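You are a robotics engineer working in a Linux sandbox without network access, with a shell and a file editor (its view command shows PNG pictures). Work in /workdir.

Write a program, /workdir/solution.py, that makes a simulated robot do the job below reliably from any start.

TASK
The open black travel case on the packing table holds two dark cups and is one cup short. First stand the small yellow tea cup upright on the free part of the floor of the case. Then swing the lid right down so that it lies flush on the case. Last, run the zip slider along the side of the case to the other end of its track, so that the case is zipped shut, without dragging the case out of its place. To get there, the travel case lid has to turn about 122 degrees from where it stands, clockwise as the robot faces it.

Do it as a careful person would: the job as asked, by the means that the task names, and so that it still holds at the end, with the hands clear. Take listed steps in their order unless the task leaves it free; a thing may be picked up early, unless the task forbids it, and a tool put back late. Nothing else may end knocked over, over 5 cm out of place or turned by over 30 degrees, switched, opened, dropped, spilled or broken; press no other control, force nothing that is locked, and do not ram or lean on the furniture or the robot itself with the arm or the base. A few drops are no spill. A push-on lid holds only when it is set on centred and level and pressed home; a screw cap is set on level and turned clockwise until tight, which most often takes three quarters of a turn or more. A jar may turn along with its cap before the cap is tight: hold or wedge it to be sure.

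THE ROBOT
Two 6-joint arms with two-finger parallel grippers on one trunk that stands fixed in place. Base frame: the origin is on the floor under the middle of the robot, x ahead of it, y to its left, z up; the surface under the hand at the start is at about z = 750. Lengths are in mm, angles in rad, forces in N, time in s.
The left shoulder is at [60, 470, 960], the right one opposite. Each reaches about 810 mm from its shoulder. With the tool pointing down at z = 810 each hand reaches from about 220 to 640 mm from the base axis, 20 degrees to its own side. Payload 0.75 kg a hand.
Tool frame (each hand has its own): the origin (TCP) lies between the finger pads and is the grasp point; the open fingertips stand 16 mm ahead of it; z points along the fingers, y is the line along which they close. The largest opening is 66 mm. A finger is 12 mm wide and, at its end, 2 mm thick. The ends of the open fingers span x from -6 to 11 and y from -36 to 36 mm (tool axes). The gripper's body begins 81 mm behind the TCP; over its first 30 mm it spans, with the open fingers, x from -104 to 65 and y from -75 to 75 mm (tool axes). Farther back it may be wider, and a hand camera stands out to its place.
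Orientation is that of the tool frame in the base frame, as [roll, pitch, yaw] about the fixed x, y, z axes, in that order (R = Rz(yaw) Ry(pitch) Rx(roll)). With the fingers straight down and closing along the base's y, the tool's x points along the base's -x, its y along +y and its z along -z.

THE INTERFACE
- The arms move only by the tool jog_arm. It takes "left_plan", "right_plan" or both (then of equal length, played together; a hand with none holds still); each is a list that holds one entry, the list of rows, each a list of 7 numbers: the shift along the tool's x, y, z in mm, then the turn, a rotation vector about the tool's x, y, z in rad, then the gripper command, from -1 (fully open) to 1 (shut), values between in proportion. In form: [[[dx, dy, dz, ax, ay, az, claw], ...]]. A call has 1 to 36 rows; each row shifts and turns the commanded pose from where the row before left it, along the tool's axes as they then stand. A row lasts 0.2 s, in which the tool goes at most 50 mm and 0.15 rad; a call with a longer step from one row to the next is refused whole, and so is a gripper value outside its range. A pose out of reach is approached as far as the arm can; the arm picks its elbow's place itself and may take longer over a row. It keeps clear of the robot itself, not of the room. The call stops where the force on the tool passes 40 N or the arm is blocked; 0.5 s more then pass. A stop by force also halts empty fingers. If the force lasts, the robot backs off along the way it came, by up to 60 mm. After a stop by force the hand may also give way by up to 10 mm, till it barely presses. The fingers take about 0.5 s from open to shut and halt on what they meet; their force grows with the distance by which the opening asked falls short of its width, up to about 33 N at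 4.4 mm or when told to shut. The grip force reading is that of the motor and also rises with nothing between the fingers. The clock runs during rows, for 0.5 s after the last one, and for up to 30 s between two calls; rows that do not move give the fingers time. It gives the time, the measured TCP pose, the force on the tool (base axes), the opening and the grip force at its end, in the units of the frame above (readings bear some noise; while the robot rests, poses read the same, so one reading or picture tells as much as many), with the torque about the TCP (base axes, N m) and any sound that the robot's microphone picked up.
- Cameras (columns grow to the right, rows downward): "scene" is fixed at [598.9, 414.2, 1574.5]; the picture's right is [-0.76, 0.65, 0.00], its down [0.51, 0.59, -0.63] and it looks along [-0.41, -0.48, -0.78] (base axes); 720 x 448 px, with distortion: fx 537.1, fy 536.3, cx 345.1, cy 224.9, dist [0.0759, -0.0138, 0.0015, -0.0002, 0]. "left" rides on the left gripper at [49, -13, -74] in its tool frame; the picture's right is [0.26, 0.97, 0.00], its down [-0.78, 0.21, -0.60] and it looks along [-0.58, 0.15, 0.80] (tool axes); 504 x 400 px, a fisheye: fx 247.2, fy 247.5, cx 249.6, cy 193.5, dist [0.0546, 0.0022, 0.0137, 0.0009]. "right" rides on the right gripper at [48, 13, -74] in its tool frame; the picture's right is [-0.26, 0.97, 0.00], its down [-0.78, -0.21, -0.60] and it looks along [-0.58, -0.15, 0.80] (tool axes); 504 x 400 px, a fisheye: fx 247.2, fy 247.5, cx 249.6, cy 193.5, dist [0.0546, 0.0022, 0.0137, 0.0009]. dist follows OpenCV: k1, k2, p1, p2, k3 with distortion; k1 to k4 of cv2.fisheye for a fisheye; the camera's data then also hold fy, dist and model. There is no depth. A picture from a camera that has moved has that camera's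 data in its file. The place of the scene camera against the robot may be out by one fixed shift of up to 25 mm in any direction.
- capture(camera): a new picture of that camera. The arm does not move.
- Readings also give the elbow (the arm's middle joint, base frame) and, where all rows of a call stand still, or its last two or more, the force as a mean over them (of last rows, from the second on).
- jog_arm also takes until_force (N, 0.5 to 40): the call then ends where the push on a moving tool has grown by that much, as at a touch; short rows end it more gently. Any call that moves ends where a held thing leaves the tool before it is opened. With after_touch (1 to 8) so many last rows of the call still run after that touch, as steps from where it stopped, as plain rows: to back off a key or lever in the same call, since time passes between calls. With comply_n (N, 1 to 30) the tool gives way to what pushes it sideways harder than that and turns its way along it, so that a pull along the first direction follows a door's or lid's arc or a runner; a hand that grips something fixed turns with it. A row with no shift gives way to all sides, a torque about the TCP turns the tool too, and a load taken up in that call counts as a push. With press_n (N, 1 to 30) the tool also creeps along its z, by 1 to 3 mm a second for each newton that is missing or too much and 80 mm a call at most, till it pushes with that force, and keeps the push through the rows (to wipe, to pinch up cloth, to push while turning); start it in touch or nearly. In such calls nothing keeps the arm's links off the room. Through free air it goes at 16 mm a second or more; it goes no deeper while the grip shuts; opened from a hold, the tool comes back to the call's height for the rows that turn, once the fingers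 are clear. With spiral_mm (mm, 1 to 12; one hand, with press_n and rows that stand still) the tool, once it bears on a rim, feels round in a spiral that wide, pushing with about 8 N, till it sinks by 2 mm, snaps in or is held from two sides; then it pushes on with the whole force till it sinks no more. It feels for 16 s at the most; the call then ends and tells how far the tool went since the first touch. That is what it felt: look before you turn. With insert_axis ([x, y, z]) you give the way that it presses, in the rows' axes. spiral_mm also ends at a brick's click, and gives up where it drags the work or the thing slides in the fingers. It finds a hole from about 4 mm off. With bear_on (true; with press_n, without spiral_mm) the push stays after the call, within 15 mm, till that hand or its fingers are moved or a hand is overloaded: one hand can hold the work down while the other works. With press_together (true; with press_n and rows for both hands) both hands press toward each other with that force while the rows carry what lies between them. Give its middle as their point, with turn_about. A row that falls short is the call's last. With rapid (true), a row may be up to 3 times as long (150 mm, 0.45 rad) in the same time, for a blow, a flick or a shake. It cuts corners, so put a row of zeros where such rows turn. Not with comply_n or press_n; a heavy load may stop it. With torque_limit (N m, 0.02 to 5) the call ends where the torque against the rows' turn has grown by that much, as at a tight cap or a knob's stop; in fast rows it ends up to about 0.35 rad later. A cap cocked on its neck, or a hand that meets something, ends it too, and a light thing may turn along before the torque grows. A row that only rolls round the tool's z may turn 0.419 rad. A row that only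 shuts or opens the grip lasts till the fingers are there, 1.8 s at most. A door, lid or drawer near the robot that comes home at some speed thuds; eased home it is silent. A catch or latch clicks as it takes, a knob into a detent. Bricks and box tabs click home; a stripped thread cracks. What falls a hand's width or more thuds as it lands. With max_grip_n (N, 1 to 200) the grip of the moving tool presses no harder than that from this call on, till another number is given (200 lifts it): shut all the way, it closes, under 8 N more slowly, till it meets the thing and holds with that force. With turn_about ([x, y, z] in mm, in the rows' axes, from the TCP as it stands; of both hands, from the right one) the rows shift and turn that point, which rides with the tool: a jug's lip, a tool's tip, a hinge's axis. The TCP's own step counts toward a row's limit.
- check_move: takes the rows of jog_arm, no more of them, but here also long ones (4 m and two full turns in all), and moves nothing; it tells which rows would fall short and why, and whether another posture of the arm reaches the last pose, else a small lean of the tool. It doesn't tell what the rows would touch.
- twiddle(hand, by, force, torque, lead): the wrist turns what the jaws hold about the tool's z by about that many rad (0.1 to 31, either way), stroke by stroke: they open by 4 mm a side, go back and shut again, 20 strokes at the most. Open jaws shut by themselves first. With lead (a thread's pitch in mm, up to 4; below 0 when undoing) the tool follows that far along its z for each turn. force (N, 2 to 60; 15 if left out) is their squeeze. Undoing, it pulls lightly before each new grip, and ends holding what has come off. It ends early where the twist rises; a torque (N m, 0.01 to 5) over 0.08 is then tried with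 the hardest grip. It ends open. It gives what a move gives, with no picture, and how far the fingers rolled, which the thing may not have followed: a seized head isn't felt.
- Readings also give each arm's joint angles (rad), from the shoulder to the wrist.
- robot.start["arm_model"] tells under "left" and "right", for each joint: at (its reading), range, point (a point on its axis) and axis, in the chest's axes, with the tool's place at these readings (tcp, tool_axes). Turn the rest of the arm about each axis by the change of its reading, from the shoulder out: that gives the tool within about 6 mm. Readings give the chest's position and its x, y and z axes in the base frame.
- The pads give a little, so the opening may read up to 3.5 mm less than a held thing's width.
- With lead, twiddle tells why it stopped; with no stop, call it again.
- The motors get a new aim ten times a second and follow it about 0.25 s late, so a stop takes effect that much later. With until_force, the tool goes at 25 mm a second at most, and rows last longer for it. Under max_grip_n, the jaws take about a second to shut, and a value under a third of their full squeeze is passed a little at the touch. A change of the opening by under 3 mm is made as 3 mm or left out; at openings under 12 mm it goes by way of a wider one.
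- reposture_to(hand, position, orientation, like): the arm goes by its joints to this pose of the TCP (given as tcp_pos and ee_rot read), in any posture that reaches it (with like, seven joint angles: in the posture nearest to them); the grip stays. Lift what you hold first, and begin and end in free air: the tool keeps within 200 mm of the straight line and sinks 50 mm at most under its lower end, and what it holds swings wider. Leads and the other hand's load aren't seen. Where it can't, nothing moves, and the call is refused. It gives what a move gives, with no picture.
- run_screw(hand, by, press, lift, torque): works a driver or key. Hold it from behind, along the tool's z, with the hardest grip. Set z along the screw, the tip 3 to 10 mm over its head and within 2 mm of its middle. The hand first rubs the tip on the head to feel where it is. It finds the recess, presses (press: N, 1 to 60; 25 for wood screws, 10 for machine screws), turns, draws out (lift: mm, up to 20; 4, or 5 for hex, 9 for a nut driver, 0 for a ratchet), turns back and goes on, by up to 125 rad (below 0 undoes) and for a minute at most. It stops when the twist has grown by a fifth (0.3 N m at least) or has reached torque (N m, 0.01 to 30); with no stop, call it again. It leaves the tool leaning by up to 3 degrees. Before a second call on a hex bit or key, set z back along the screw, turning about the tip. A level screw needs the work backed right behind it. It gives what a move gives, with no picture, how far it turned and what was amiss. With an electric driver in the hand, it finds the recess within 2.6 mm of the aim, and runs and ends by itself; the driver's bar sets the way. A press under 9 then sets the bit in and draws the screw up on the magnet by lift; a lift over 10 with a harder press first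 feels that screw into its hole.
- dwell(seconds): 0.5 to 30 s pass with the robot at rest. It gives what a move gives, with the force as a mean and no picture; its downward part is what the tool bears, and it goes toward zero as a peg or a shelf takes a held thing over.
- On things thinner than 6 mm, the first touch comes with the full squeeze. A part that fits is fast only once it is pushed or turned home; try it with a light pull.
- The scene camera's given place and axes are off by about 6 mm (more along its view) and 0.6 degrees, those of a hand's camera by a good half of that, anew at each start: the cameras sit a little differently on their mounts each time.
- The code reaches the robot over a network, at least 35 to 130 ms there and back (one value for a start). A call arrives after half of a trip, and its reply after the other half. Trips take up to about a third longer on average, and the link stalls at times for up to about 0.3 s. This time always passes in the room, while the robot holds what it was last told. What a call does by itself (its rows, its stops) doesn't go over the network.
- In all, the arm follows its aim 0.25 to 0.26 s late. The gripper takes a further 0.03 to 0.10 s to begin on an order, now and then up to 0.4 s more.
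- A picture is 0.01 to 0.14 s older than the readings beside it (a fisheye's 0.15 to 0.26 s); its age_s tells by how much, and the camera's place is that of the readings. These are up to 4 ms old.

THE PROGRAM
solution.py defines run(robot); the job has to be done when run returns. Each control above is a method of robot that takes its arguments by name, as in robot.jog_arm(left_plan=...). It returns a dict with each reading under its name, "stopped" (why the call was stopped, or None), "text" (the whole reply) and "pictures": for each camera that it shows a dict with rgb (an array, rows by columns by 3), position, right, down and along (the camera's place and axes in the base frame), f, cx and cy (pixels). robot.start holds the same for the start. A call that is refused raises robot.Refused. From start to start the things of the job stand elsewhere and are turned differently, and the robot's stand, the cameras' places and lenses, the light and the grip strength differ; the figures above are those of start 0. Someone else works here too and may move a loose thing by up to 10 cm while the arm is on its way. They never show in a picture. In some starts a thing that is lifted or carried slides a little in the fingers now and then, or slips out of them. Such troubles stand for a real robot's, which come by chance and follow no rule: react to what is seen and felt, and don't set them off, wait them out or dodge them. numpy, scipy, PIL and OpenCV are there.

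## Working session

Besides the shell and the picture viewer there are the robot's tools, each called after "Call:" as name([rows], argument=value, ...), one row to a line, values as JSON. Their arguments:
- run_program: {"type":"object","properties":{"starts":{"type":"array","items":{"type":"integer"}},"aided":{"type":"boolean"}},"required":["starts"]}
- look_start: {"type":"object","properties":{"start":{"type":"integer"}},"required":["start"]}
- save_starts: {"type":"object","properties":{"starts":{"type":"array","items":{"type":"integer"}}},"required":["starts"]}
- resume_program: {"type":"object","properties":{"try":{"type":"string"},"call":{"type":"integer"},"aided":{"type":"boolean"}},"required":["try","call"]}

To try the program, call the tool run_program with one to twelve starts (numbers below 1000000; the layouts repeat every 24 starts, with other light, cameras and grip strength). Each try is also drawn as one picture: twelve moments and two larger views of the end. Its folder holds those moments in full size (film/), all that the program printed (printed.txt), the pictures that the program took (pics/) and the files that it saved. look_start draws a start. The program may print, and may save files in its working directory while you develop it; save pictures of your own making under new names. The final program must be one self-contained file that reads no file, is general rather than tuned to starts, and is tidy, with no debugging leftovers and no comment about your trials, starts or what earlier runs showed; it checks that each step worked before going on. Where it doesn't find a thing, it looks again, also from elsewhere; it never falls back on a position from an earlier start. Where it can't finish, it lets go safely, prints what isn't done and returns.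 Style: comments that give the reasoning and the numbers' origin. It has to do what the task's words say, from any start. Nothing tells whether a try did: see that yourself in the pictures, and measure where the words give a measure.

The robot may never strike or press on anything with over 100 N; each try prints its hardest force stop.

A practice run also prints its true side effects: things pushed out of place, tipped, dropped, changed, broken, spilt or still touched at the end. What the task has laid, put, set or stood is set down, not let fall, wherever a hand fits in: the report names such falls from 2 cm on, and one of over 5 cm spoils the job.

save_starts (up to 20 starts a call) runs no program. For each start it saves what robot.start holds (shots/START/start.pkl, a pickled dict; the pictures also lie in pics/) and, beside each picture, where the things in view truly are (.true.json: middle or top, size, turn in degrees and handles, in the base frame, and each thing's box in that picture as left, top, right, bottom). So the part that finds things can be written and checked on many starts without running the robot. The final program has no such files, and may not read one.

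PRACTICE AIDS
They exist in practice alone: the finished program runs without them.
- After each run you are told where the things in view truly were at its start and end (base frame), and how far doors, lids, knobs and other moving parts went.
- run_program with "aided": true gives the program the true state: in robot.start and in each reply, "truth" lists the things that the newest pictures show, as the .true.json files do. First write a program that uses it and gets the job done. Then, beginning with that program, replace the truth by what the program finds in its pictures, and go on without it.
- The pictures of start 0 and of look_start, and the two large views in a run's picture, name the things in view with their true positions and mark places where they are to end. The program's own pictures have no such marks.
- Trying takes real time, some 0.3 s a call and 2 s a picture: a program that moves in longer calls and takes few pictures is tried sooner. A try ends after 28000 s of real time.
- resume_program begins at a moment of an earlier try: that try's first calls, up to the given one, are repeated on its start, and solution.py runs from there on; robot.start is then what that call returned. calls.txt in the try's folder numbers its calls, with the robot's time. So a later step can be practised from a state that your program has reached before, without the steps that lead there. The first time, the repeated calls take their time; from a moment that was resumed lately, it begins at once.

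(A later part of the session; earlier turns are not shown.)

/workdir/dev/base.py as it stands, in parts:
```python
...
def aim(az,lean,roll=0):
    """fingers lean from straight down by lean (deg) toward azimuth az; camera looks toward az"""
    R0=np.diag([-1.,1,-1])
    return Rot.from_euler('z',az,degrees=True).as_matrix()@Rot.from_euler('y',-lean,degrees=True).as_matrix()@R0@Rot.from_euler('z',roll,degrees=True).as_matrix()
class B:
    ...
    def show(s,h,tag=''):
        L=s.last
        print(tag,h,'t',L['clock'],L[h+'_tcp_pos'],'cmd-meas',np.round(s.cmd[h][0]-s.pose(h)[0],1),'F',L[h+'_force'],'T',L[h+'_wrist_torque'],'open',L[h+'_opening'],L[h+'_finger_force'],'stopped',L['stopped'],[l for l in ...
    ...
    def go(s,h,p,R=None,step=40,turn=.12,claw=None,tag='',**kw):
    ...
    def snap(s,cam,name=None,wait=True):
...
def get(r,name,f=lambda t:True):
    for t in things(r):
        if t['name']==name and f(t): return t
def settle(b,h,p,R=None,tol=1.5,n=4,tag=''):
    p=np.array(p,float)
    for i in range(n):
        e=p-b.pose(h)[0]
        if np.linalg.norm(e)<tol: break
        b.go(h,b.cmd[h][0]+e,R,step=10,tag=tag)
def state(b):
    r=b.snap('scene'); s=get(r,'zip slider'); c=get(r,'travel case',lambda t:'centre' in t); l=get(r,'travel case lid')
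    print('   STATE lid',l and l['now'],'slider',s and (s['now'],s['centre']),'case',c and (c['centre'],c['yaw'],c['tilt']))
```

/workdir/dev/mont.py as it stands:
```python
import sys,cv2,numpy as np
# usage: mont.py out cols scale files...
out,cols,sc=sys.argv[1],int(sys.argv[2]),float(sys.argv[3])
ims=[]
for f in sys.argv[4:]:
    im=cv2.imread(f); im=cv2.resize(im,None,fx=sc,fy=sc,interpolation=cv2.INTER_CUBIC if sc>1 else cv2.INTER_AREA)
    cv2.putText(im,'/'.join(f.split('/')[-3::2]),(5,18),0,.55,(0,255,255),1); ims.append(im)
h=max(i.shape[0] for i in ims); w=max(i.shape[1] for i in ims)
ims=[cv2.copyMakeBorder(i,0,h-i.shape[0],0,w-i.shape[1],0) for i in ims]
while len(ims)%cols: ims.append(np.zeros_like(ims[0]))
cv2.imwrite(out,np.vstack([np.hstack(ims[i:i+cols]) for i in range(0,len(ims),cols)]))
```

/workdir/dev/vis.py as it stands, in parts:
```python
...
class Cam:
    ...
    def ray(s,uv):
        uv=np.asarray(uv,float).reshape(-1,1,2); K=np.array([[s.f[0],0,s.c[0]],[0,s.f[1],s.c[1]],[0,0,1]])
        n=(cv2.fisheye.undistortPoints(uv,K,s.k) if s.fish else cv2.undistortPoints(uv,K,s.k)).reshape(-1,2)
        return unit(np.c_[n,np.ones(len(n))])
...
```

View /workdir/pics/m.png

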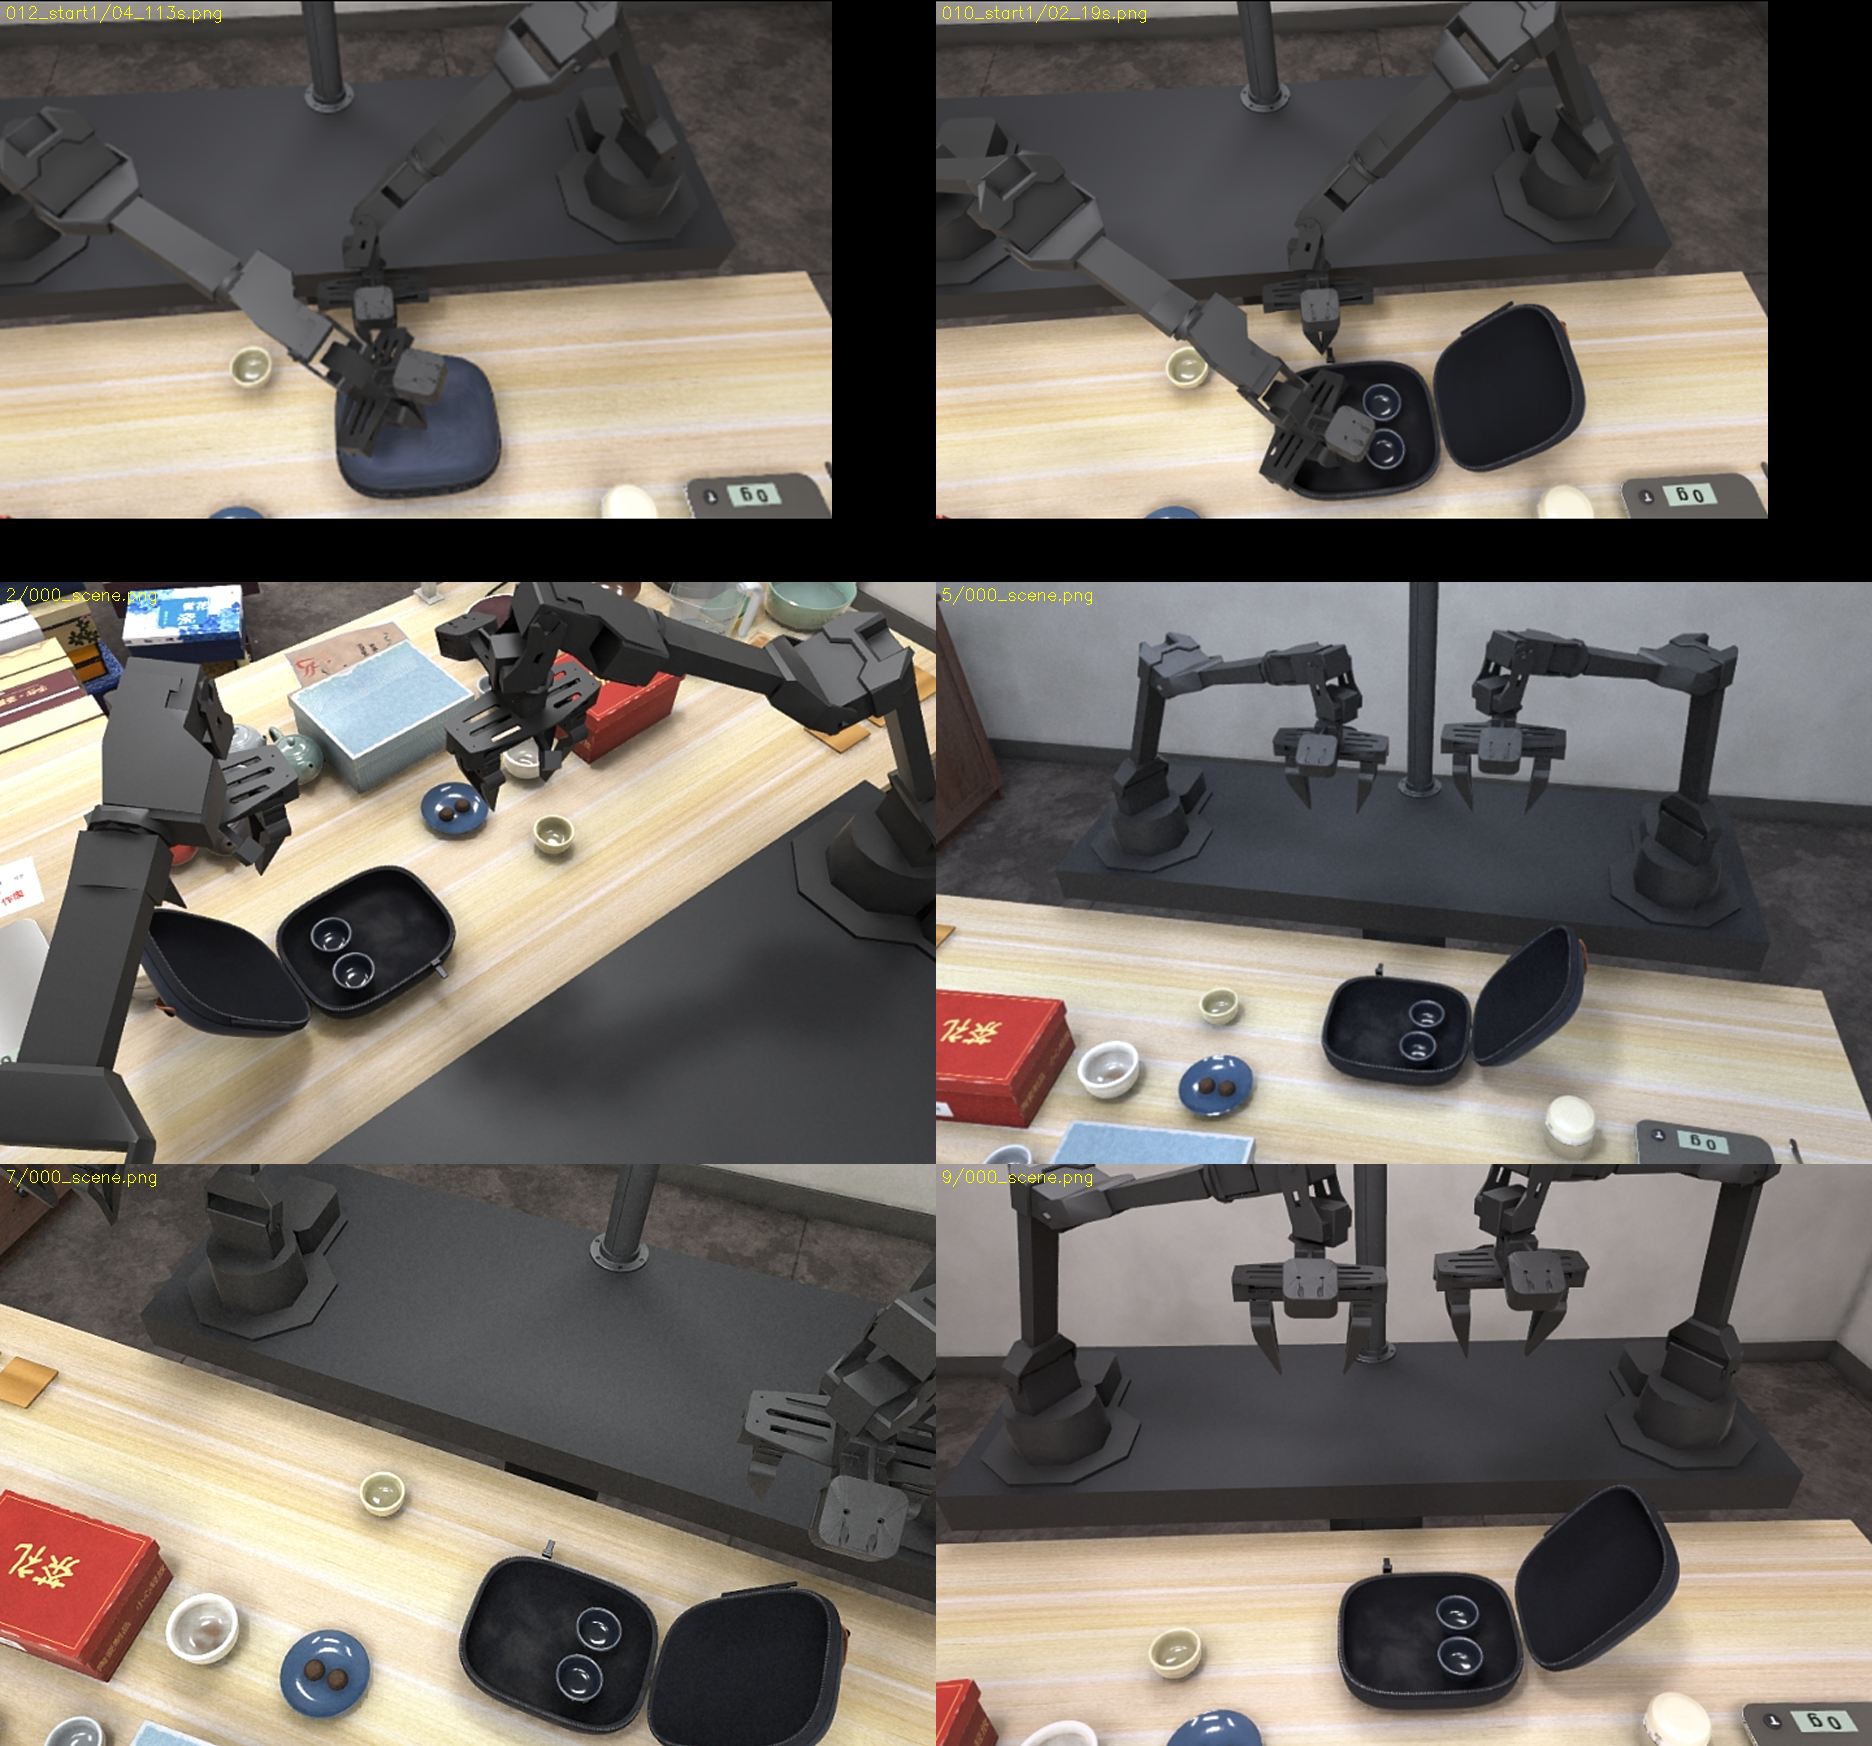

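```bash
cd /workdir; cat > /tmp/a.py <<'E'
import sys; sys.path.insert(0,'dev')
from vis import *
np.set_printoptions(precision=1,suppress=True)
for s,pts in [(2,[(246,446),(669,155)]),(5,[(95.4,223),(641.5,277)]),(9,[(667,238.5)]),(7,[(108.5,113)])]:
    c=Cam(pickle.load(open(f'shots/{s}/start.pkl','rb'))['pictures']['scene'])
    for uv in pts:
        r=c.R@c.ray(uv)[0]
        print(s,c.p,[ (c.p+r*(z-c.p[2])/r[2]) for z in (790,810,830,850)])
E
python /tmp/a.py; python - <<'E'
import pickle,numpy as np
d=pickle.load(open('/workdir/shots/0/start.pkl','rb'))
for h in ('left','right'):
    for k,v in d['arm_model'][h].items(): print(h,k,v)
E
```

```text
2 [-128.9  336.3 1672.9] [array([180.4, 287. , 790. ]), array([173.4, 288.2, 810. ]), array([166.4, 289.3, 830. ]), array([159.4, 290.4, 850. ])]
2 [-128.9  336.3 1672.9] [array([ 189.1, -675.3,  790. ]), array([ 181.9, -652.4,  810. ]), array([ 174.7, -629.5,  830. ]), array([ 167.5, -606.6,  850. ])]
5 [1186.7  162.5 1680.3] [array([ 159.6, -613.2,  790. ]), array([ 182.7, -595.7,  810. ]), array([ 205.8, -578.3,  830. ]), array([ 228.8, -560.9,  850. ])]
5 [1186.7  162.5 1680.3] [array([135.2, 615.2, 790. ]), array([158.8, 605. , 810. ]), array([182.4, 594.8, 830. ]), array([206. , 584.7, 850. ])]
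9 [ 933.7  -19.3 1467.7] [array([130.5, 640.7, 790. ]), array([154.2, 621.2, 810. ]), array([177.9, 601.7, 830. ]), array([201.6, 582.3, 850. ])]
7 [ 749.1  115.  1673.7] [array([ 116.9, -648.7,  790. ]), array([ 131.2, -631.4,  810. ]), array([ 145.5, -614.1,  830. ]), array([ 159.8, -596.8,  850. ])]
left at [1.04353, 0.19146, 0.0, 1.18979, 0.00244, 1.77168, 1.04371]
left range [[-3.05433, 3.05433], [-1.81514, 1.22173], [0.0, 0.0], [0.03491, 3.10669], [-3.05433, 3.05433], [-1.8326, 2.19911], [-3.05433, 3.05433]]
left point [[60.0, 470.0, -48.0], [60.0, 470.0, 0.0], [60.0, 470.0, 0.0], [118.1, 370.1, 283.2], [217.0, 200.4, 320.9], [266.4, 115.5, 339.7], [265.6, 116.4, 235.0]]
left axis [[0.0, 0.0, -1.0], [0.8642, 0.5031, 0.0], [0.0, 0.0, 0.0], [0.8642, 0.5031, 0.0], [-0.4941, 0.8487, -0.1885], [0.8644, 0.5027, -0.0023], [0.0077, -0.0086, 0.9999]]
left slides [False, False, False, False, False, False, False]
left tcp [264.9, 117.2, 140.0]
left tool_axes [[-1.0, -0.0004, 0.0069], [-0.0004, 1.0, 0.0086], [-0.0069, 0.0086, -0.9999]]
right at [1.05889, 0.34575, 0.0, 0.96517, 0.00087, 1.84272, 1.05784]
right range [[-3.05433, 3.05433], [-1.81514, 1.22173], [0.0, 0.0], [0.03491, 3.10669], [-3.05433, 3.05433], [-1.8326, 2.19911], [-3.05433, 3.05433]]
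right point [[60.0, -470.0, -48.1], [60.0, -470.0, 0.0], [60.0, -470.0, 0.0], [137.2, -332.5, 262.1], [231.9, -164.0, 313.5], [279.3, -79.8, 339.2], [278.6, -80.8, 234.4]]
right axis [[0.0, 0.0, 1.0], [-0.8718, 0.4898, 0.0], [0.0, 0.0, 0.0], [-0.8718, 0.4898, 0.0], [0.4734, 0.8425, 0.257], [-0.8719, 0.4896, 0.0008], [-0.0066, -0.0102, -0.9999]]
right slides [False, False, False, False, False, False, False]
right tcp [278.0, -81.8, 139.4]
right tool_axes [[-1.0, -0.0004, 0.0058], [-0.0005, 0.9999, -0.0102], [-0.0058, -0.0102, -0.9999]]
```

```bash
cd /workdir; time python dev/casefit.py 2>&1 | tail -62 | cut -c1-200
```

```text
1 20 right [-119.  -242.2   71.6] dp [11.4 12.7  7.7] dR base [ 2.5  2.5 -2. ] tool [-2.5 -0.7  3.1] 107 0.32
1 21 right [ -69.  -112.4  252.9] dp [-8.8 18.  15.2] dR base [-0.4  0.2 -6.2] tool [1.2 0.4 6.1] 133 0.29
1 22 right [ -61.4 -110.8  157.4] dp [0.4 7.9 2.7] dR base [ 2.4  0.6 -3.6] tool [-0.7 -1.6  4. ] 116 0.16
1 23 right [-42.4 -89.8 126. ] dp [-0.7  7.6  3.9] dR base [ 2.6  1.1 -3.2] tool [-0.8 -1.5  3.9] 114 0.2
1 24 right [ -80.8 -157.7  141.6] dp [ 2.2  6.7 -0. ] dR base [ 2.7  0.5 -3.3] tool [-0.6 -2.3  3.6] 106 0.29
1 25 right [-128.6 -149.5  112.3] dp [0.  7.4 0.2] dR base [ 3.1  0.2 -2.9] tool [-0.9 -2.4  3.4] 92 0.15
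1 26 left [-139.4    2.6  291.9] dp [-11.9  -1.7  -7.8] dR base [-0.1 -3.2 -0.7] tool [-1.  -3.1  0.7] 138 0.48
1 27 left [-137.9    0.2  206.5] dp [ 0.7 -4.2 -2.2] dR base [-0.6 -1.2  1.5] tool [ 0.5 -1.2 -1.5] 107 0.13
1 28 left [-139.1  -43.4  170.8] dp [ 0.2 -3.6 -2.3] dR base [-0.9 -1.1  1.2] tool [ 0.6 -1.1 -1.4] 85 0.14
1 29 left [-129.1  -46.9  103.7] dp [ 0.2 -2.8 -1.8] dR base [-1.  -0.9  0.5] tool [ 0.7 -0.9 -0.8] 45 0.2
1 30 left [-141.3  -47.3  234.9] dp [ 1.3 -3.4 -1.6] dR base [-0.9 -0.9  1.7] tool [ 0.2 -1.2 -1.7] 99 0.17
1 31 left [-137.6   95.7  323. ] dp [ 0.8 -5.8  0. ] dR base [-0.3 -1.   2.1] tool [-0.2 -1.  -2.1] 122 0.18
1 32 left [-41.1 249.3 328. ] dp [ 2.1  0.8 -5.4] dR base [-0.8 -1.   1.3] tool [-1.  -0.8 -1.2] 176 0.35
1 37 left [-138.9   -0.1  279.2] dp [ 1.9 -4.6 -3.7] dR base [-0.5 -0.9  1.8] tool [ 0.2 -1.  -1.9] 113 0.16
1 38 left [-139.5    1.9  199.4] dp [ 6.1 -5.4  3.4] dR base [-0.3  0.9  1.6] tool [ 0.2  0.9 -1.6] 88 0.17
1 39 left [-140.8  -40.3  171. ] dp [ 3.2 -3.1  3.4] dR base [-1.   0.7  0.9] tool [ 0.7  0.7 -1.1] 64 0.22
1 40 left [-138.3  -43.6  106.9] dp [ 3.4  4.4 -7.7] dR base [-17.4  -4.4   4.1] tool [14.9 -4.3 -9.9] 21 0.83
1 41 left [-141.3  101.3  242.8] dp [ 4.5 -5.3  0.3] dR base [-0.6 -0.2  1.4] tool [ 0.4 -0.4 -1.5] 100 0.14
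1 42 right [ -68.9 -111.8  252.2] dp [10.6 -0.  -0.4] dR base [ 3.8  2.3 -3.3] tool [-3.4 -1.8  4. ] 129 0.2
1 43 right [ -60.9 -109.2  159.1] dp [  0.6 -13.2 -10.2] dR base [ 6.4 -1.7 -0.2] tool [-2.  -6.2  1.1] 61 0.46
4 14 right [-117.6 -308.8  167.8] dp [4.6 7.1 3.9] dR base [2.1 4.1 0.1] tool [-4.1  2.   0.6] 32 0.16
4 20 right [ -91.4 -287.9   70.6] dp [0.9 0.2 0.5] dR base [ 1.4  2.2 -0.5] tool [-2.1  0.9  1.3] 19 0.1
4 21 right [ -70.1 -113.6  251.2] dp [ 5.2 -3.1 -1.3] dR base [2.1 2.7 2.7] tool [-3.8 -0.1 -2.1] 125 0.21
4 22 right [ -62.3 -109.4  160.4] dp [ 5.  -1.8 -0.6] dR base [1.3 1.8 1.5] tool [-2.6 -0.  -0.7] 118 0.19
4 23 right [-42.5 -89.8 126.4] dp [ 6.  -2.9  0.7] dR base [0.8 1.7 1.2] tool [-2.2  0.3 -0.3] 112 0.21
4 24 right [ -81.2 -159.5  142.5] dp [ 6.  -2.1 -3.5] dR base [2.5 1.6 1.8] tool [-2.7 -1.8 -1.2] 121 0.34
4 25 right [-130.  -151.1  112.7] dp [ 6.8 -3.5 -2.8] dR base [1.2 0.9 1.2] tool [-1.8 -0.5 -0.7] 105 0.18
4 26 left [-141.     1.7  294.1] dp [ 0.6 -2.9 -3.1] dR base [ 1.2  0.2 -0.1] tool [-1.1  0.7  0.1] 135 0.35
4 27 left [-139.6    0.9  190.8] dp [ 4.7  1.4 -1.6] dR base [0.7 0.8 0.6] tool [-0.7  0.8 -0.5] 95 0.14
4 28 left [-141.3  -42.2  171.4] dp [ 5.5  4.2 -2.2] dR base [0.8 0.7 0.3] tool [-0.8  0.7 -0. ] 82 0.1
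4 29 left [-131.2  -48.3  107.4] dp [-20.3   1.3 -12.6] dR base [ 0.8 -4.4  1.4] tool [-1.2 -4.4 -1. ] 44 0.11
4 30 left [-143.2  -45.3  236.7] dp [ 4.7  1.5 -3.6] dR base [0.6 0.5 0.4] tool [-0.3  0.8 -0.4] 111 0.18
4 31 left [-142.    97.7  321.4] dp [ 3.3  0.  -0.1] dR base [0.1 1.1 0.5] tool [ 0.4  1.  -0.5] 123 0.22
4 32 left [-41.9 250.3 324.6] dp [ 1.8  2.6 -6.1] dR base [-1.3  0.8 -0.6] tool [ 0.8 -1.3  0.6] 170 0.31
4 37 left [-138.1   -2.1  283.3] dp [ 3.2  1.  -5.1] dR base [0.3 0.4 0.4] tool [-0.2  0.4 -0.4] 102 0.13
4 38 left [-139.4   -0.1  190.9] dp [8.4 1.7 2.1] dR base [1.  2.2 0.4] tool [-1.   2.2 -0.3] 83 0.17
4 39 left [-139.   -42.6  174.3] dp [8.2 4.2 2.4] dR base [0.7 2.2 0.3] tool [-0.8  2.2 -0.1] 76 0.2
4 40 left [-137.5  -45.8  109.2] dp [-9.7 -0.7 -3.9] dR base [-9.9  1.  -4.3] tool [10.8  1.1  0.6] 22 0.86
4 41 left [-139.7   95.5  241.9] dp [ 5.2 -0.1 -1.5] dR base [0.4 1.3 0.4] tool [ 0.1  1.3 -0.4] 102 0.16
4 42 right [ -72.2 -109.2  248.7] dp [11.5 -6.6 -2.4] dR base [3.  4.2 3.3] tool [-5.6 -0.  -2.3] 108 0.2
4 43 right [ -64.3 -110.7  157. ] dp [  0.7 -22.2 -16.1] dR base [ 3.1 -4.3  4. ] tool [ 0.  -4.9 -4.4] 60 0.41
10 14 right [ -30.8 -264.3  169. ] dp [2.2 2.9 1.8] dR base [2.7 0.4 1.4] tool [-2.4 -1.5 -1. ] 32 0.13
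10 20 right [  -7.3 -242.3   70.4] dp [0.2 2.3 2.9] dR base [2.7 1.5 0.6] tool [-3.  -0.8  0.5] 16 0.17
10 21 right [ -70.4 -111.5  253.2] dp [1.8 3.2 0.7] dR base [2.8 0.9 1.3] tool [-2.5 -1.8 -0.8] 119 0.21
10 22 right [ -60.7 -107.3  175. ] dp [0.9 5.4 3.4] dR base [2.1 0.6 0.6] tool [-1.8 -1.4 -0. ] 112 0.24
10 23 right [-40.5 -86.7 128. ] dp [1.2 5.  3.8] dR base [1.9 0.4 0.6] tool [-1.6 -1.4  0.1] 108 0.2
10 24 right [ -79.9 -157.1  143.9] dp [ 1.7  5.  -1.2] dR base [3.2 0.1 0.9] tool [-1.4 -3.  -0.5] 110 0.4
10 25 right [-128.5 -150.   115.2] dp [-41.6 -14.1 -13.6] dR base [ 1.7 -6.4 -1.9] tool [ 4.6 -5.1  0.4] 115 0.52
10 26 left [-140.     2.1  292.5] dp [-1.9 21.1 -4.5] dR base [ 1.5 -3.5 -4.5] tool [-2.6 -2.7  4.5] 134 0.64
10 27 left [-138.5   -1.3  207.3] dp [ 2.8 18.5 14.6] dR base [ 0.5 -0.3 -4.5] tool [-0.  -0.2  4.6] 109 0.59
10 28 left [-140.   -41.7  172.9] dp [-14.1  22.4   1.5] dR base [ 1.2 -4.5 -8.2] tool [ 1.  -4.5  8.2] 84 0.77
10 29 left [-127.8  -46.5  106.6] dp [-11.9   2.2 -36.3] dR base [  1.5 -13.7  -2.8] tool [ -0.4 -13.6   3.2] 69 0.4
10 30 left [-140.3  -44.4  234.1] dp [11.1  3.6 -1.4] dR base [ 2.8 -1.6 -0.6] tool [-3.2  0.   0.8] 112 0.17
10 31 left [-139.8   97.5  325.9] dp [11.6  4.6  0.7] dR base [ 2.8 -0.7 -0.5] tool [-2.7  0.8  0.5] 135 0.23
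10 32 left [-38.2 249.4 326.9] dp [ 5.5  6.5 -8.2] dR base [ 2.4  0.5 -1. ] tool [0.5 2.4 0.9] 164 0.3
10 37 left [-139.9    2.5  293. ] dp [ 7.1  4.5 -5.4] dR base [ 2.4 -2.4  0.1] tool [-3.1 -1.5 -0.1] 114 0.16
10 38 left [-139.6    0.   207.3] dp [12.1  1.8  1.1] dR base [ 3.1 -1.1 -0.4] tool [-3.  -1.1  0.7] 92 0.21
10 39 left [-139.3  -41.9  172.9] dp [12.5  5.3  3.7] dR base [ 1.8 -1.3 -0.9] tool [-1.5 -1.3  1.3] 70 0.25
10 40 left [-138.7  -47.   108.5] dp [ 1.8 -1.5 -6.9] dR base [-0.5 -0.5 -4.3] tool [ 2.  -0.5  3.8] 26 1.27
10 41 left [-139.9   98.2  246. ] dp [ 7.3  1.7 -5.1] dR base [ 2.8 -2.4 -0.7] tool [-3.3 -1.3  0.9] 102 0.18
10 42 right [ -71.3 -111.1  253.6] dp [10.7 -0.9  1.2] dR base [3.7 2.8 2. ] tool [-4.7 -1.4 -1.2] 119 0.25
10 43 right [ -62.3 -108.7  161.9] dp [  1.9 -14.5  -6. ] dR base [ 3.8 -2.8  4.1] tool [-1.5 -4.7 -3.8] 64 0.36
real	0m4.230s
user	0m4.074s
sys	0m0.323s
```

```bash
cd /workdir; cat dev/base.py > solution.py; cat >> solution.py <<'E'
def run(robot):
    b=B(robot); r=b.snap('scene')
    t=get(r,'travel case',lambda t:'centre' in t); c=np.array(t['centre'])-[0,0,23]; yaw=t['yaw']; Rc=Rot.from_euler('z',yaw,degrees=True).as_matrix()
    b.claw={'left':1,'right':1}
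    E={'left':np.array([2,0,-4]),'right':np.array([0,7.4,0])}
    def tip(h,p,R): return c+Rc@np.array(p,float)-R@[0,0,16]-E[h]
    RL=aim(-60,25); RR=aim(55,35)
    b.go('left',tip('left',[-65,140,150],RL),RL)
    b.go('left',tip('left',[-60,115,60],RL),RL,step=15); 
    b.go('left',tip('left',[-58,108,28],RL),RL,step=8); settle(b,'left',tip('left',[-58,108,28],RL),n=2,tol=3); b.snap('left')
    b.go('left',b.cmd['left'][0]+[3,-8,0],step=3); state(b)
    b.go('right',tip('right',[-125,-100,150],RR),RR); b.snap('right')
    b.go('right',tip('right',[-106,-70,70],RR),RR,step=15); b.snap('right')
    b.go('right',tip('right',[-103,-65,38],RR),RR,step=8); settle(b,'right',tip('right',[-103,-65,38],RR),n=2,tol=3); b.snap('right'); state(b)
    b.cmd['right']=b.cmd['right']
    b.go('right',tip('right',[-103,-60,38],RR)+[0,0,6],step=4)
    for i in range(13):
        b.go('right',b.cmd['right'][0]+Rc@[0,10,0],step=4); b.show('left'); state(b)
        if i%3==2: b.snap('right'); b.snap('left')
    b.go('right',b.cmd['right'][0]+[-10,-20,0],step=5); state(b)
    b.go('right',b.cmd['right'][0]+[-10,-30,100]); b.snap('right')
    b.go('left',b.cmd['left'][0]+[0,20,0],step=6);b.go('left',b.cmd['left'][0]+[0,20,120]); state(b)
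E
```

```text
(no output)
```

Call:
resume_program(try="runs/005_start1", call=109, aided=true)

```text
start 1: the program ran to its end; ended at 144 s after 72 calls; force stops 0; side effects: travel case was pushed out of place; picture: runs/013_start1/film.png
truly, at the start (base frame, mm): tea cup middle [292.0, -127.0, 767.0], turned -29.0 degrees; travel case top [400.0, 100.0, 755.0], turned 1.0 degrees; travel case lid middle [399.0, 295.0, 868.0], turned to 125.0 degrees (shut 0.0, open 125.0); zip slider middle [301.0, 55.0, 798.0], slid to 95.0 (shut 0.0, open 95.0); travel case middle [400.0, 100.0, 773.0], turned 0.0 degrees; tea cup middle [368.0, 140.0, 771.0], turned 1.0 degrees; tea cup middle [432.0, 135.0, 771.0], turned 1.0 degrees; pressed tea button middle [530.0, -125.0, 761.0], turned -90.0 degrees; tea dish middle [530.0, -140.0, 759.0], turned -90.0 degrees; pressed tea button middle [530.0, -155.0, 761.0], turned -90.0 degrees; dial middle [530.0, 350.0, 798.0], turned to 0.0 degrees (shut 0.0, open 355.0)
truly, at the end (base frame, mm): tea cup middle [292.0, -127.0, 767.0], turned -29.0 degrees; travel case lid middle [386.0, 83.0, 835.0], turned to 3.7 degrees (shut 0.0, open 125.0); zip slider middle [290.0, 124.0, 798.0], slid to 85.7 (shut 0.0, open 95.0); travel case middle [386.0, 81.0, 773.0], turned -44.0 degrees; dial middle [530.0, 350.0, 798.0], turned to 0.0 degrees (shut 0.0, open 355.0); tea timer middle [530.0, 350.0, 767.0], turned -90.0 degrees; tea scale tare button middle [514.0, 465.0, 769.0], slid to -0.0 (shut 0.0, open 2.0); clay teapot lid middle [681.0, 163.0, 807.0], turned -90.0 degrees; clay teapot middle [691.0, 160.0, 777.0], turned 164.0 degrees; cork stopper middle [710.0, 234.0, 816.0], turned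 -90.0 degrees; tea dish middle [530.0, -140.0, 759.0], turned -90.0 degrees; tea caddy middle [710.0, 234.0, 782.0], turned -90.0 degrees; tea scale middle [600.0, 520.0, 759.0], turned -90.0 degrees
truly, parts that move: travel case lid turns from 0 (shut) to 125 (open) degrees: 125 at the start, 2.9 to 125 on the way, 3.7 at the end; zip slider slides from 0 (shut) to 95 (open) mm: 95 at the start, 85.3 to 95 on the way, 85.7 at the end; dial turns from 0 (shut) to 355 (open) degrees: 0 at the start, 0 to 0 on the way, 0 at the end; tea scale tare button slides from 0 (shut) to 2 (open) mm: -0 at the start, -0 to -0 on the way, -0 at the end
28.3 [297.9, 111.6, 811.7] cmd-meas [-6.2  2.5 -4.6] F [-5.2, -20.9, 6.3] T [0.28, -0.08, 0.14] open 0.0 22.4 stopped None []
 left t 128.3 [341.1, 203.4, 796.1] cmd-meas [0.9 1.9 3.6] F [-1.4, 2.2, 2.0] T [0.04, -0.01, -0.01] open 0.0 22.5 stopped None []
   STATE lid 3.7 slider (86.1, [304.0, 115.0, 798.0]) case ([407.0, 98.0, 773.0], -30.0, 0)
 right t 131.8 [297.8, 120.7, 811.3] cmd-meas [-6.1  3.4 -4.2] F [-5.1, -21.0, 5.8] T [0.29, -0.13, 0.1] open 0.0 22.2 stopped None []
 left t 131.8 [341.1, 203.1, 796.1] cmd-meas [0.9 2.2 3.6] F [-1.3, 1.1, 2.4] T [0.02, -0.06, -0.02] open 0.0 22.4 stopped None []
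   STATE lid 3.7 slider (85.6, [303.0, 122.0, 798.0]) case ([405.0, 96.0, 773.0], -34.0, 0)
 right t 133.0 [298.0, 131.7, 811.1] cmd-meas [-6.3  2.4 -4. ] F [-4.8, -21.1, 5.5] T [0.29, -0.15, 0.15] open 0.0 22.5 stopped None []
 left t 133.0 [341.0, 203.1, 796.0] cmd-meas [1.  2.2 3.7] F [-2.1, 1.7, 1.5] T [-0.01, 0.01, 0.01] open 0.0 23.0 stopped None []
   STATE lid 3.7 slider (85.4, [302.0, 130.0, 798.0]) case ([400.0, 93.0, 773.0], -41.0, 0)
 right t 134.2 [298.7, 141.3, 811.1] cmd-meas [-7.   2.8 -4. ] F [-5.2, -23.1, 6.2] T [0.32, -0.16, 0.13] open 0.0 22.3 stopped None []
 left t 134.2 [341.0, 203.1, 796.0] cmd-meas [1.  2.2 3.7] F [-1.7, 0.7, 2.3] T [0.0, -0.04, 0.02] open 0.0 22.5 stopped None []
   STATE lid 3.7 slider (85.4, [301.0, 138.0, 798.0]) case ([394.0, 88.0, 773.0], -48.0, 0)
 right t 137.6 [299.3, 150.9, 811.2] cmd-meas [-7.6  3.2 -4.1] F [-6.0, -24.3, 5.7] T [0.3, -0.15, 0.15] open 0.0 22.5 stopped None []
 left t 137.6 [341.0, 203.1, 795.9] cmd-meas [1.  2.2 3.8] F [-0.9, 1.3, 2.1] T [0.03, -0.03, 0.03] open 0.0 22.5 stopped None []
   STATE lid 3.8 slider (85.3, [301.0, 146.0, 798.0]) case ([387.0, 86.0, 773.0], -55.0, 0)
 right t 139.2 [289.6, 136.2, 809.1] cmd-meas [-7.9 -2.1 -2. ] F [8.3, 22.0, 3.2] T [-0.41, 0.06, -0.04] open 0.0 22.0 stopped None []
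   STATE lid 2.9 slider (85.6, [292.0, 132.0, 796.0]) case ([381.0, 75.0, 776.0], -52.0, 3)
 right t 140.4 [276.5, 101.9, 887.8] cmd-meas [-4.8  2.2 19.3] F [6.0, 19.5, -3.9] T [0.32, -0.1, 0.09] open 0.0 22.2 stopped None []
 left t 142.9 [340.7, 222.2, 789.0] cmd-meas [ 1.3  3.1 10.7] F [8.0, -7.5, -7.7] T [0.09, -0.4, 0.09] open 0.0 22.1 stopped None []
 left t 144.2 [336.4, 241.8, 903.4] cmd-meas [ 5.6  3.5 16.3] F [0.3, -1.4, -9.8] T [-0.16, -0.26, 0.12] open 0.0 22.6 stopped None []
   STATE lid 3.7 slider (85.7, [290.0, 124.0, 798.0]) case ([386.0, 81.0, 773.0], -44.0, 0)
```

```bash
cd /workdir; cut -c1-130 runs/013_start1/printed.txt
```

```text
 left t 95.0 [329.3, 241.4, 907.7] cmd-meas [ 0.3  3.5 10.8] F [11.2, -8.5, -4.8] T [-0.15, -0.34, 0.09] open 0.0 22.7 stopped Non
 left t 97.0 [335.4, 217.2, 828.6] cmd-meas [-0.8  2.7 -0.1] F [0.9, 1.0, 5.7] T [0.11, 0.36, -0.17] open 0.0 22.4 stopped None []
 left t 98.5 [334.2, 212.4, 793.3] cmd-meas [2.4 0.5 3.2] F [-7.1, 7.2, 7.5] T [-0.01, 0.39, -0.22] open 0.0 22.5 stopped None []
 left t 99.3 [335.9, 211.6, 794.1] cmd-meas [3.1 1.7 5.6] F [-7.4, 4.5, 1.0] T [-0.02, -0.36, 0.21] open 0.0 22.4 stopped None []
 left t 101.6 [340.7, 205.0, 797.0] cmd-meas [1.3 0.3 2.7] F [-8.2, 8.0, 4.8] T [-0.03, -0.3, 0.2] open 0.0 22.4 stopped None []
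   STATE lid 3.9 slider (95.0, [301.0, 54.0, 798.0]) case ([400.0, 99.0, 773.0], 0.0, 0)
 right t 103.8 [269.9, -24.5, 914.9] cmd-meas [-0.2  8.6 -1.8] F [-4.3, -12.9, 0.4] T [-0.3, 0.07, -0.1] open 0.0 22.3 stopped Non
 right t 106.6 [288.5, 9.7, 835.2] cmd-meas [ 0.2  4.4 -2.1] F [-5.0, -12.5, 4.4] T [-0.37, 0.06, -0.22] open 0.0 22.0 stopped Non
 right t 109.3 [293.2, 15.0, 802.9] cmd-meas [-1.5  4.1 -1.8] F [-5.8, -11.9, 6.6] T [-0.33, 0.06, -0.22] open 0.0 22.1 stopped No
 right t 110.0 [294.5, 19.1, 802.3] cmd-meas [-4.2  4.1 -3. ] F [-4.6, -14.6, 5.5] T [0.2, 0.08, 0.04] open 0.0 22.0 stopped None 
 right t 110.8 [291.9, 20.3, 801.1] cmd-meas [-4.4  2.8 -3. ] F [-2.4, -9.0, 5.6] T [0.07, 0.01, -0.05] open 0.0 21.7 stopped None
   STATE lid 3.8 slider (95.0, [302.0, 53.0, 798.0]) case ([400.0, 98.0, 773.0], 0.0, 0)
 right t 113.1 [291.0, 18.4, 799.4] cmd-meas [0.7 5.7 7.7] F [-3.0, -7.5, -2.6] T [0.28, -0.06, 0.17] open 0.0 22.2 stopped None [
 right t 114.3 [295.8, 29.2, 809.4] cmd-meas [-4.1  4.9 -2.3] F [-5.1, -15.4, 3.7] T [0.32, -0.05, 0.19] open 0.0 21.7 stopped Non
 left t 114.3 [341.1, 203.8, 796.6] cmd-meas [0.9 1.5 3.1] F [-3.7, 3.8, 3.7] T [0.02, -0.1, 0.08] open 0.0 22.5 stopped None []
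   STATE lid 3.8 slider (95.0, [302.0, 53.0, 798.0]) case ([400.0, 98.0, 773.0], 0.0, 0)
 right t 115.5 [295.5, 39.5, 810.3] cmd-meas [-3.8  4.6 -3.2] F [-5.3, -17.2, 4.3] T [0.31, -0.05, 0.16] open 0.0 22.2 stopped Non
 left t 115.5 [341.1, 203.8, 796.5] cmd-meas [0.9 1.5 3.2] F [-4.0, 3.2, 3.2] T [0.06, -0.16, 0.05] open 0.0 22.7 stopped None []
   STATE lid 3.8 slider (94.6, [302.0, 56.0, 798.0]) case ([402.0, 98.0, 773.0], -1.0, 0)
 right t 116.7 [296.6, 50.5, 810.5] cmd-meas [-4.9  3.6 -3.4] F [-6.3, -17.8, 4.7] T [0.3, -0.11, 0.17] open 0.0 22.7 stopped None
 left t 116.7 [341.1, 203.8, 796.5] cmd-meas [0.9 1.5 3.2] F [-3.3, 3.1, 3.1] T [0.0, -0.11, 0.05] open 0.0 22.0 stopped None []
   STATE lid 3.8 slider (92.3, [303.0, 65.0, 798.0]) case ([405.0, 98.0, 773.0], -5.0, 0)
 right t 120.1 [296.6, 60.4, 811.0] cmd-meas [-4.9  3.7 -3.9] F [-5.1, -17.8, 4.8] T [0.33, -0.06, 0.16] open 0.0 22.1 stopped Non
 left t 120.1 [341.1, 203.7, 796.3] cmd-meas [0.9 1.6 3.4] F [-3.1, 3.4, 3.2] T [-0.03, -0.05, 0.03] open 0.0 22.0 stopped None []
   STATE lid 3.8 slider (89.8, [303.0, 74.0, 798.0]) case ([407.0, 98.0, 773.0], -9.0, 0)
 right t 121.3 [295.8, 71.1, 811.5] cmd-meas [-4.1  3.  -4.4] F [-4.7, -18.4, 5.9] T [0.33, -0.07, 0.15] open 0.0 21.7 stopped Non
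 left t 121.3 [341.1, 203.6, 796.3] cmd-meas [0.9 1.7 3.4] F [-1.9, 2.8, 3.1] T [-0.01, -0.1, -0.03] open 0.0 22.6 stopped None []
   STATE lid 3.8 slider (89.6, [302.0, 83.0, 798.0]) case ([407.0, 100.0, 773.0], -13.0, 0)
 right t 122.5 [296.3, 81.3, 811.4] cmd-meas [-4.6  2.8 -4.3] F [-6.2, -18.0, 6.0] T [0.33, -0.09, 0.13] open 0.0 22.4 stopped Non
 left t 122.5 [341.1, 203.5, 796.3] cmd-meas [0.9 1.8 3.4] F [-2.8, 3.5, 2.2] T [0.02, -0.08, 0.05] open 0.0 22.6 stopped None []
   STATE lid 3.7 slider (89.1, [303.0, 92.0, 798.0]) case ([409.0, 100.0, 773.0], -17.0, 0)
 right t 125.9 [297.1, 91.8, 811.6] cmd-meas [-5.4  2.3 -4.5] F [-5.4, -19.0, 5.4] T [0.3, -0.12, 0.13] open 0.0 22.1 stopped None
 left t 125.9 [341.1, 203.4, 796.2] cmd-meas [0.9 1.9 3.5] F [-1.6, 1.5, 1.7] T [-0.05, -0.06, 0.01] open 0.0 22.9 stopped None []
   STATE lid 3.7 slider (88.2, [303.0, 101.0, 798.0]) case ([409.0, 100.0, 773.0], -22.0, 0)
 right t 127.2 [297.5, 101.3, 811.7] cmd-meas [-5.8  2.8 -4.6] F [-6.3, -20.5, 5.6] T [0.28, -0.15, 0.14] open 0.0 22.3 stopped No
 left t 127.2 [341.1, 203.4, 796.1] cmd-meas [0.9 1.9 3.6] F [-2.0, 2.4, 2.4] T [-0.01, -0.08, -0.01] open 0.0 22.4 stopped None [
   STATE lid 3.7 slider (87.4, [304.0, 108.0, 798.0]) case ([409.0, 99.0, 773.0], -26.0, 0)
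 right t 128.3 [297.9, 111.6, 811.7] cmd-meas [-6.2  2.5 -4.6] F [-5.2, -20.9, 6.3] T [0.28, -0.08, 0.14] open 0.0 22.4 stopped No
 left t 128.3 [341.1, 203.4, 796.1] cmd-meas [0.9 1.9 3.6] F [-1.4, 2.2, 2.0] T [0.04, -0.01, -0.01] open 0.0 22.5 stopped None []
   STATE lid 3.7 slider (86.1, [304.0, 115.0, 798.0]) case ([407.0, 98.0, 773.0], -30.0, 0)
 right t 131.8 [297.8, 120.7, 811.3] cmd-meas [-6.1  3.4 -4.2] F [-5.1, -21.0, 5.8] T [0.29, -0.13, 0.1] open 0.0 22.2 stopped Non
 left t 131.8 [341.1, 203.1, 796.1] cmd-meas [0.9 2.2 3.6] F [-1.3, 1.1, 2.4] T [0.02, -0.06, -0.02] open 0.0 22.4 stopped None []
   STATE lid 3.7 slider (85.6, [303.0, 122.0, 798.0]) case ([405.0, 96.0, 773.0], -34.0, 0)
 right t 133.0 [298.0, 131.7, 811.1] cmd-meas [-6.3  2.4 -4. ] F [-4.8, -21.1, 5.5] T [0.29, -0.15, 0.15] open 0.0 22.5 stopped No
 left t 133.0 [341.0, 203.1, 796.0] cmd-meas [1.  2.2 3.7] F [-2.1, 1.7, 1.5] T [-0.01, 0.01, 0.01] open 0.0 23.0 stopped None []
   STATE lid 3.7 slider (85.4, [302.0, 130.0, 798.0]) case ([400.0, 93.0, 773.0], -41.0, 0)
 right t 134.2 [298.7, 141.3, 811.1] cmd-meas [-7.   2.8 -4. ] F [-5.2, -23.1, 6.2] T [0.32, -0.16, 0.13] open 0.0 22.3 stopped No
 left t 134.2 [341.0, 203.1, 796.0] cmd-meas [1.  2.2 3.7] F [-1.7, 0.7, 2.3] T [0.0, -0.04, 0.02] open 0.0 22.5 stopped None []
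   STATE lid 3.7 slider (85.4, [301.0, 138.0, 798.0]) case ([394.0, 88.0, 773.0], -48.0, 0)
 right t 137.6 [299.3, 150.9, 811.2] cmd-meas [-7.6  3.2 -4.1] F [-6.0, -24.3, 5.7] T [0.3, -0.15, 0.15] open 0.0 22.5 stopped Non
 left t 137.6 [341.0, 203.1, 795.9] cmd-meas [1.  2.2 3.8] F [-0.9, 1.3, 2.1] T [0.03, -0.03, 0.03] open 0.0 22.5 stopped None []
   STATE lid 3.8 slider (85.3, [301.0, 146.0, 798.0]) case ([387.0, 86.0, 773.0], -55.0, 0)
 right t 139.2 [289.6, 136.2, 809.1] cmd-meas [-7.9 -2.1 -2. ] F [8.3, 22.0, 3.2] T [-0.41, 0.06, -0.04] open 0.0 22.0 stopped Non
   STATE lid 2.9 slider (85.6, [292.0, 132.0, 796.0]) case ([381.0, 75.0, 776.0], -52.0, 3)
 right t 140.4 [276.5, 101.9, 887.8] cmd-meas [-4.8  2.2 19.3] F [6.0, 19.5, -3.9] T [0.32, -0.1, 0.09] open 0.0 22.2 stopped None
 left t 142.9 [340.7, 222.2, 789.0] cmd-meas [ 1.3  3.1 10.7] F [8.0, -7.5, -7.7] T [0.09, -0.4, 0.09] open 0.0 22.1 stopped None 
 left t 144.2 [336.4, 241.8, 903.4] cmd-meas [ 5.6  3.5 16.3] F [0.3, -1.4, -9.8] T [-0.16, -0.26, 0.12] open 0.0 22.6 stopped Non
   STATE lid 3.7 slider (85.7, [290.0, 124.0, 798.0]) case ([386.0, 81.0, 773.0], -44.0, 0)
```

```bash
cd /workdir; ls runs/013_start1/pics/*.png | grep -v scene | tr '\n' ' '; python dev/mont.py pics/m.png 3 1.2 $(ls runs/013_start1/pics/*.png | grep -v scene | tail -13 | head -9)
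```

```text
runs/013_start1/pics/135_left.png runs/013_start1/pics/140_right.png runs/013_start1/pics/144_right.png runs/013_start1/pics/149_right.png runs/013_start1/pics/159_right.png runs/013_start1/pics/161_left.png runs/013_start1/pics/169_right.png runs/013_start1/pics/171_left.png runs/013_start1/pics/179_right.png runs/013_start1/pics/181_left.png runs/013_start1/pics/189_right.png runs/013_start1/pics/191_left.png runs/013_start1/pics/198_right.png 
```

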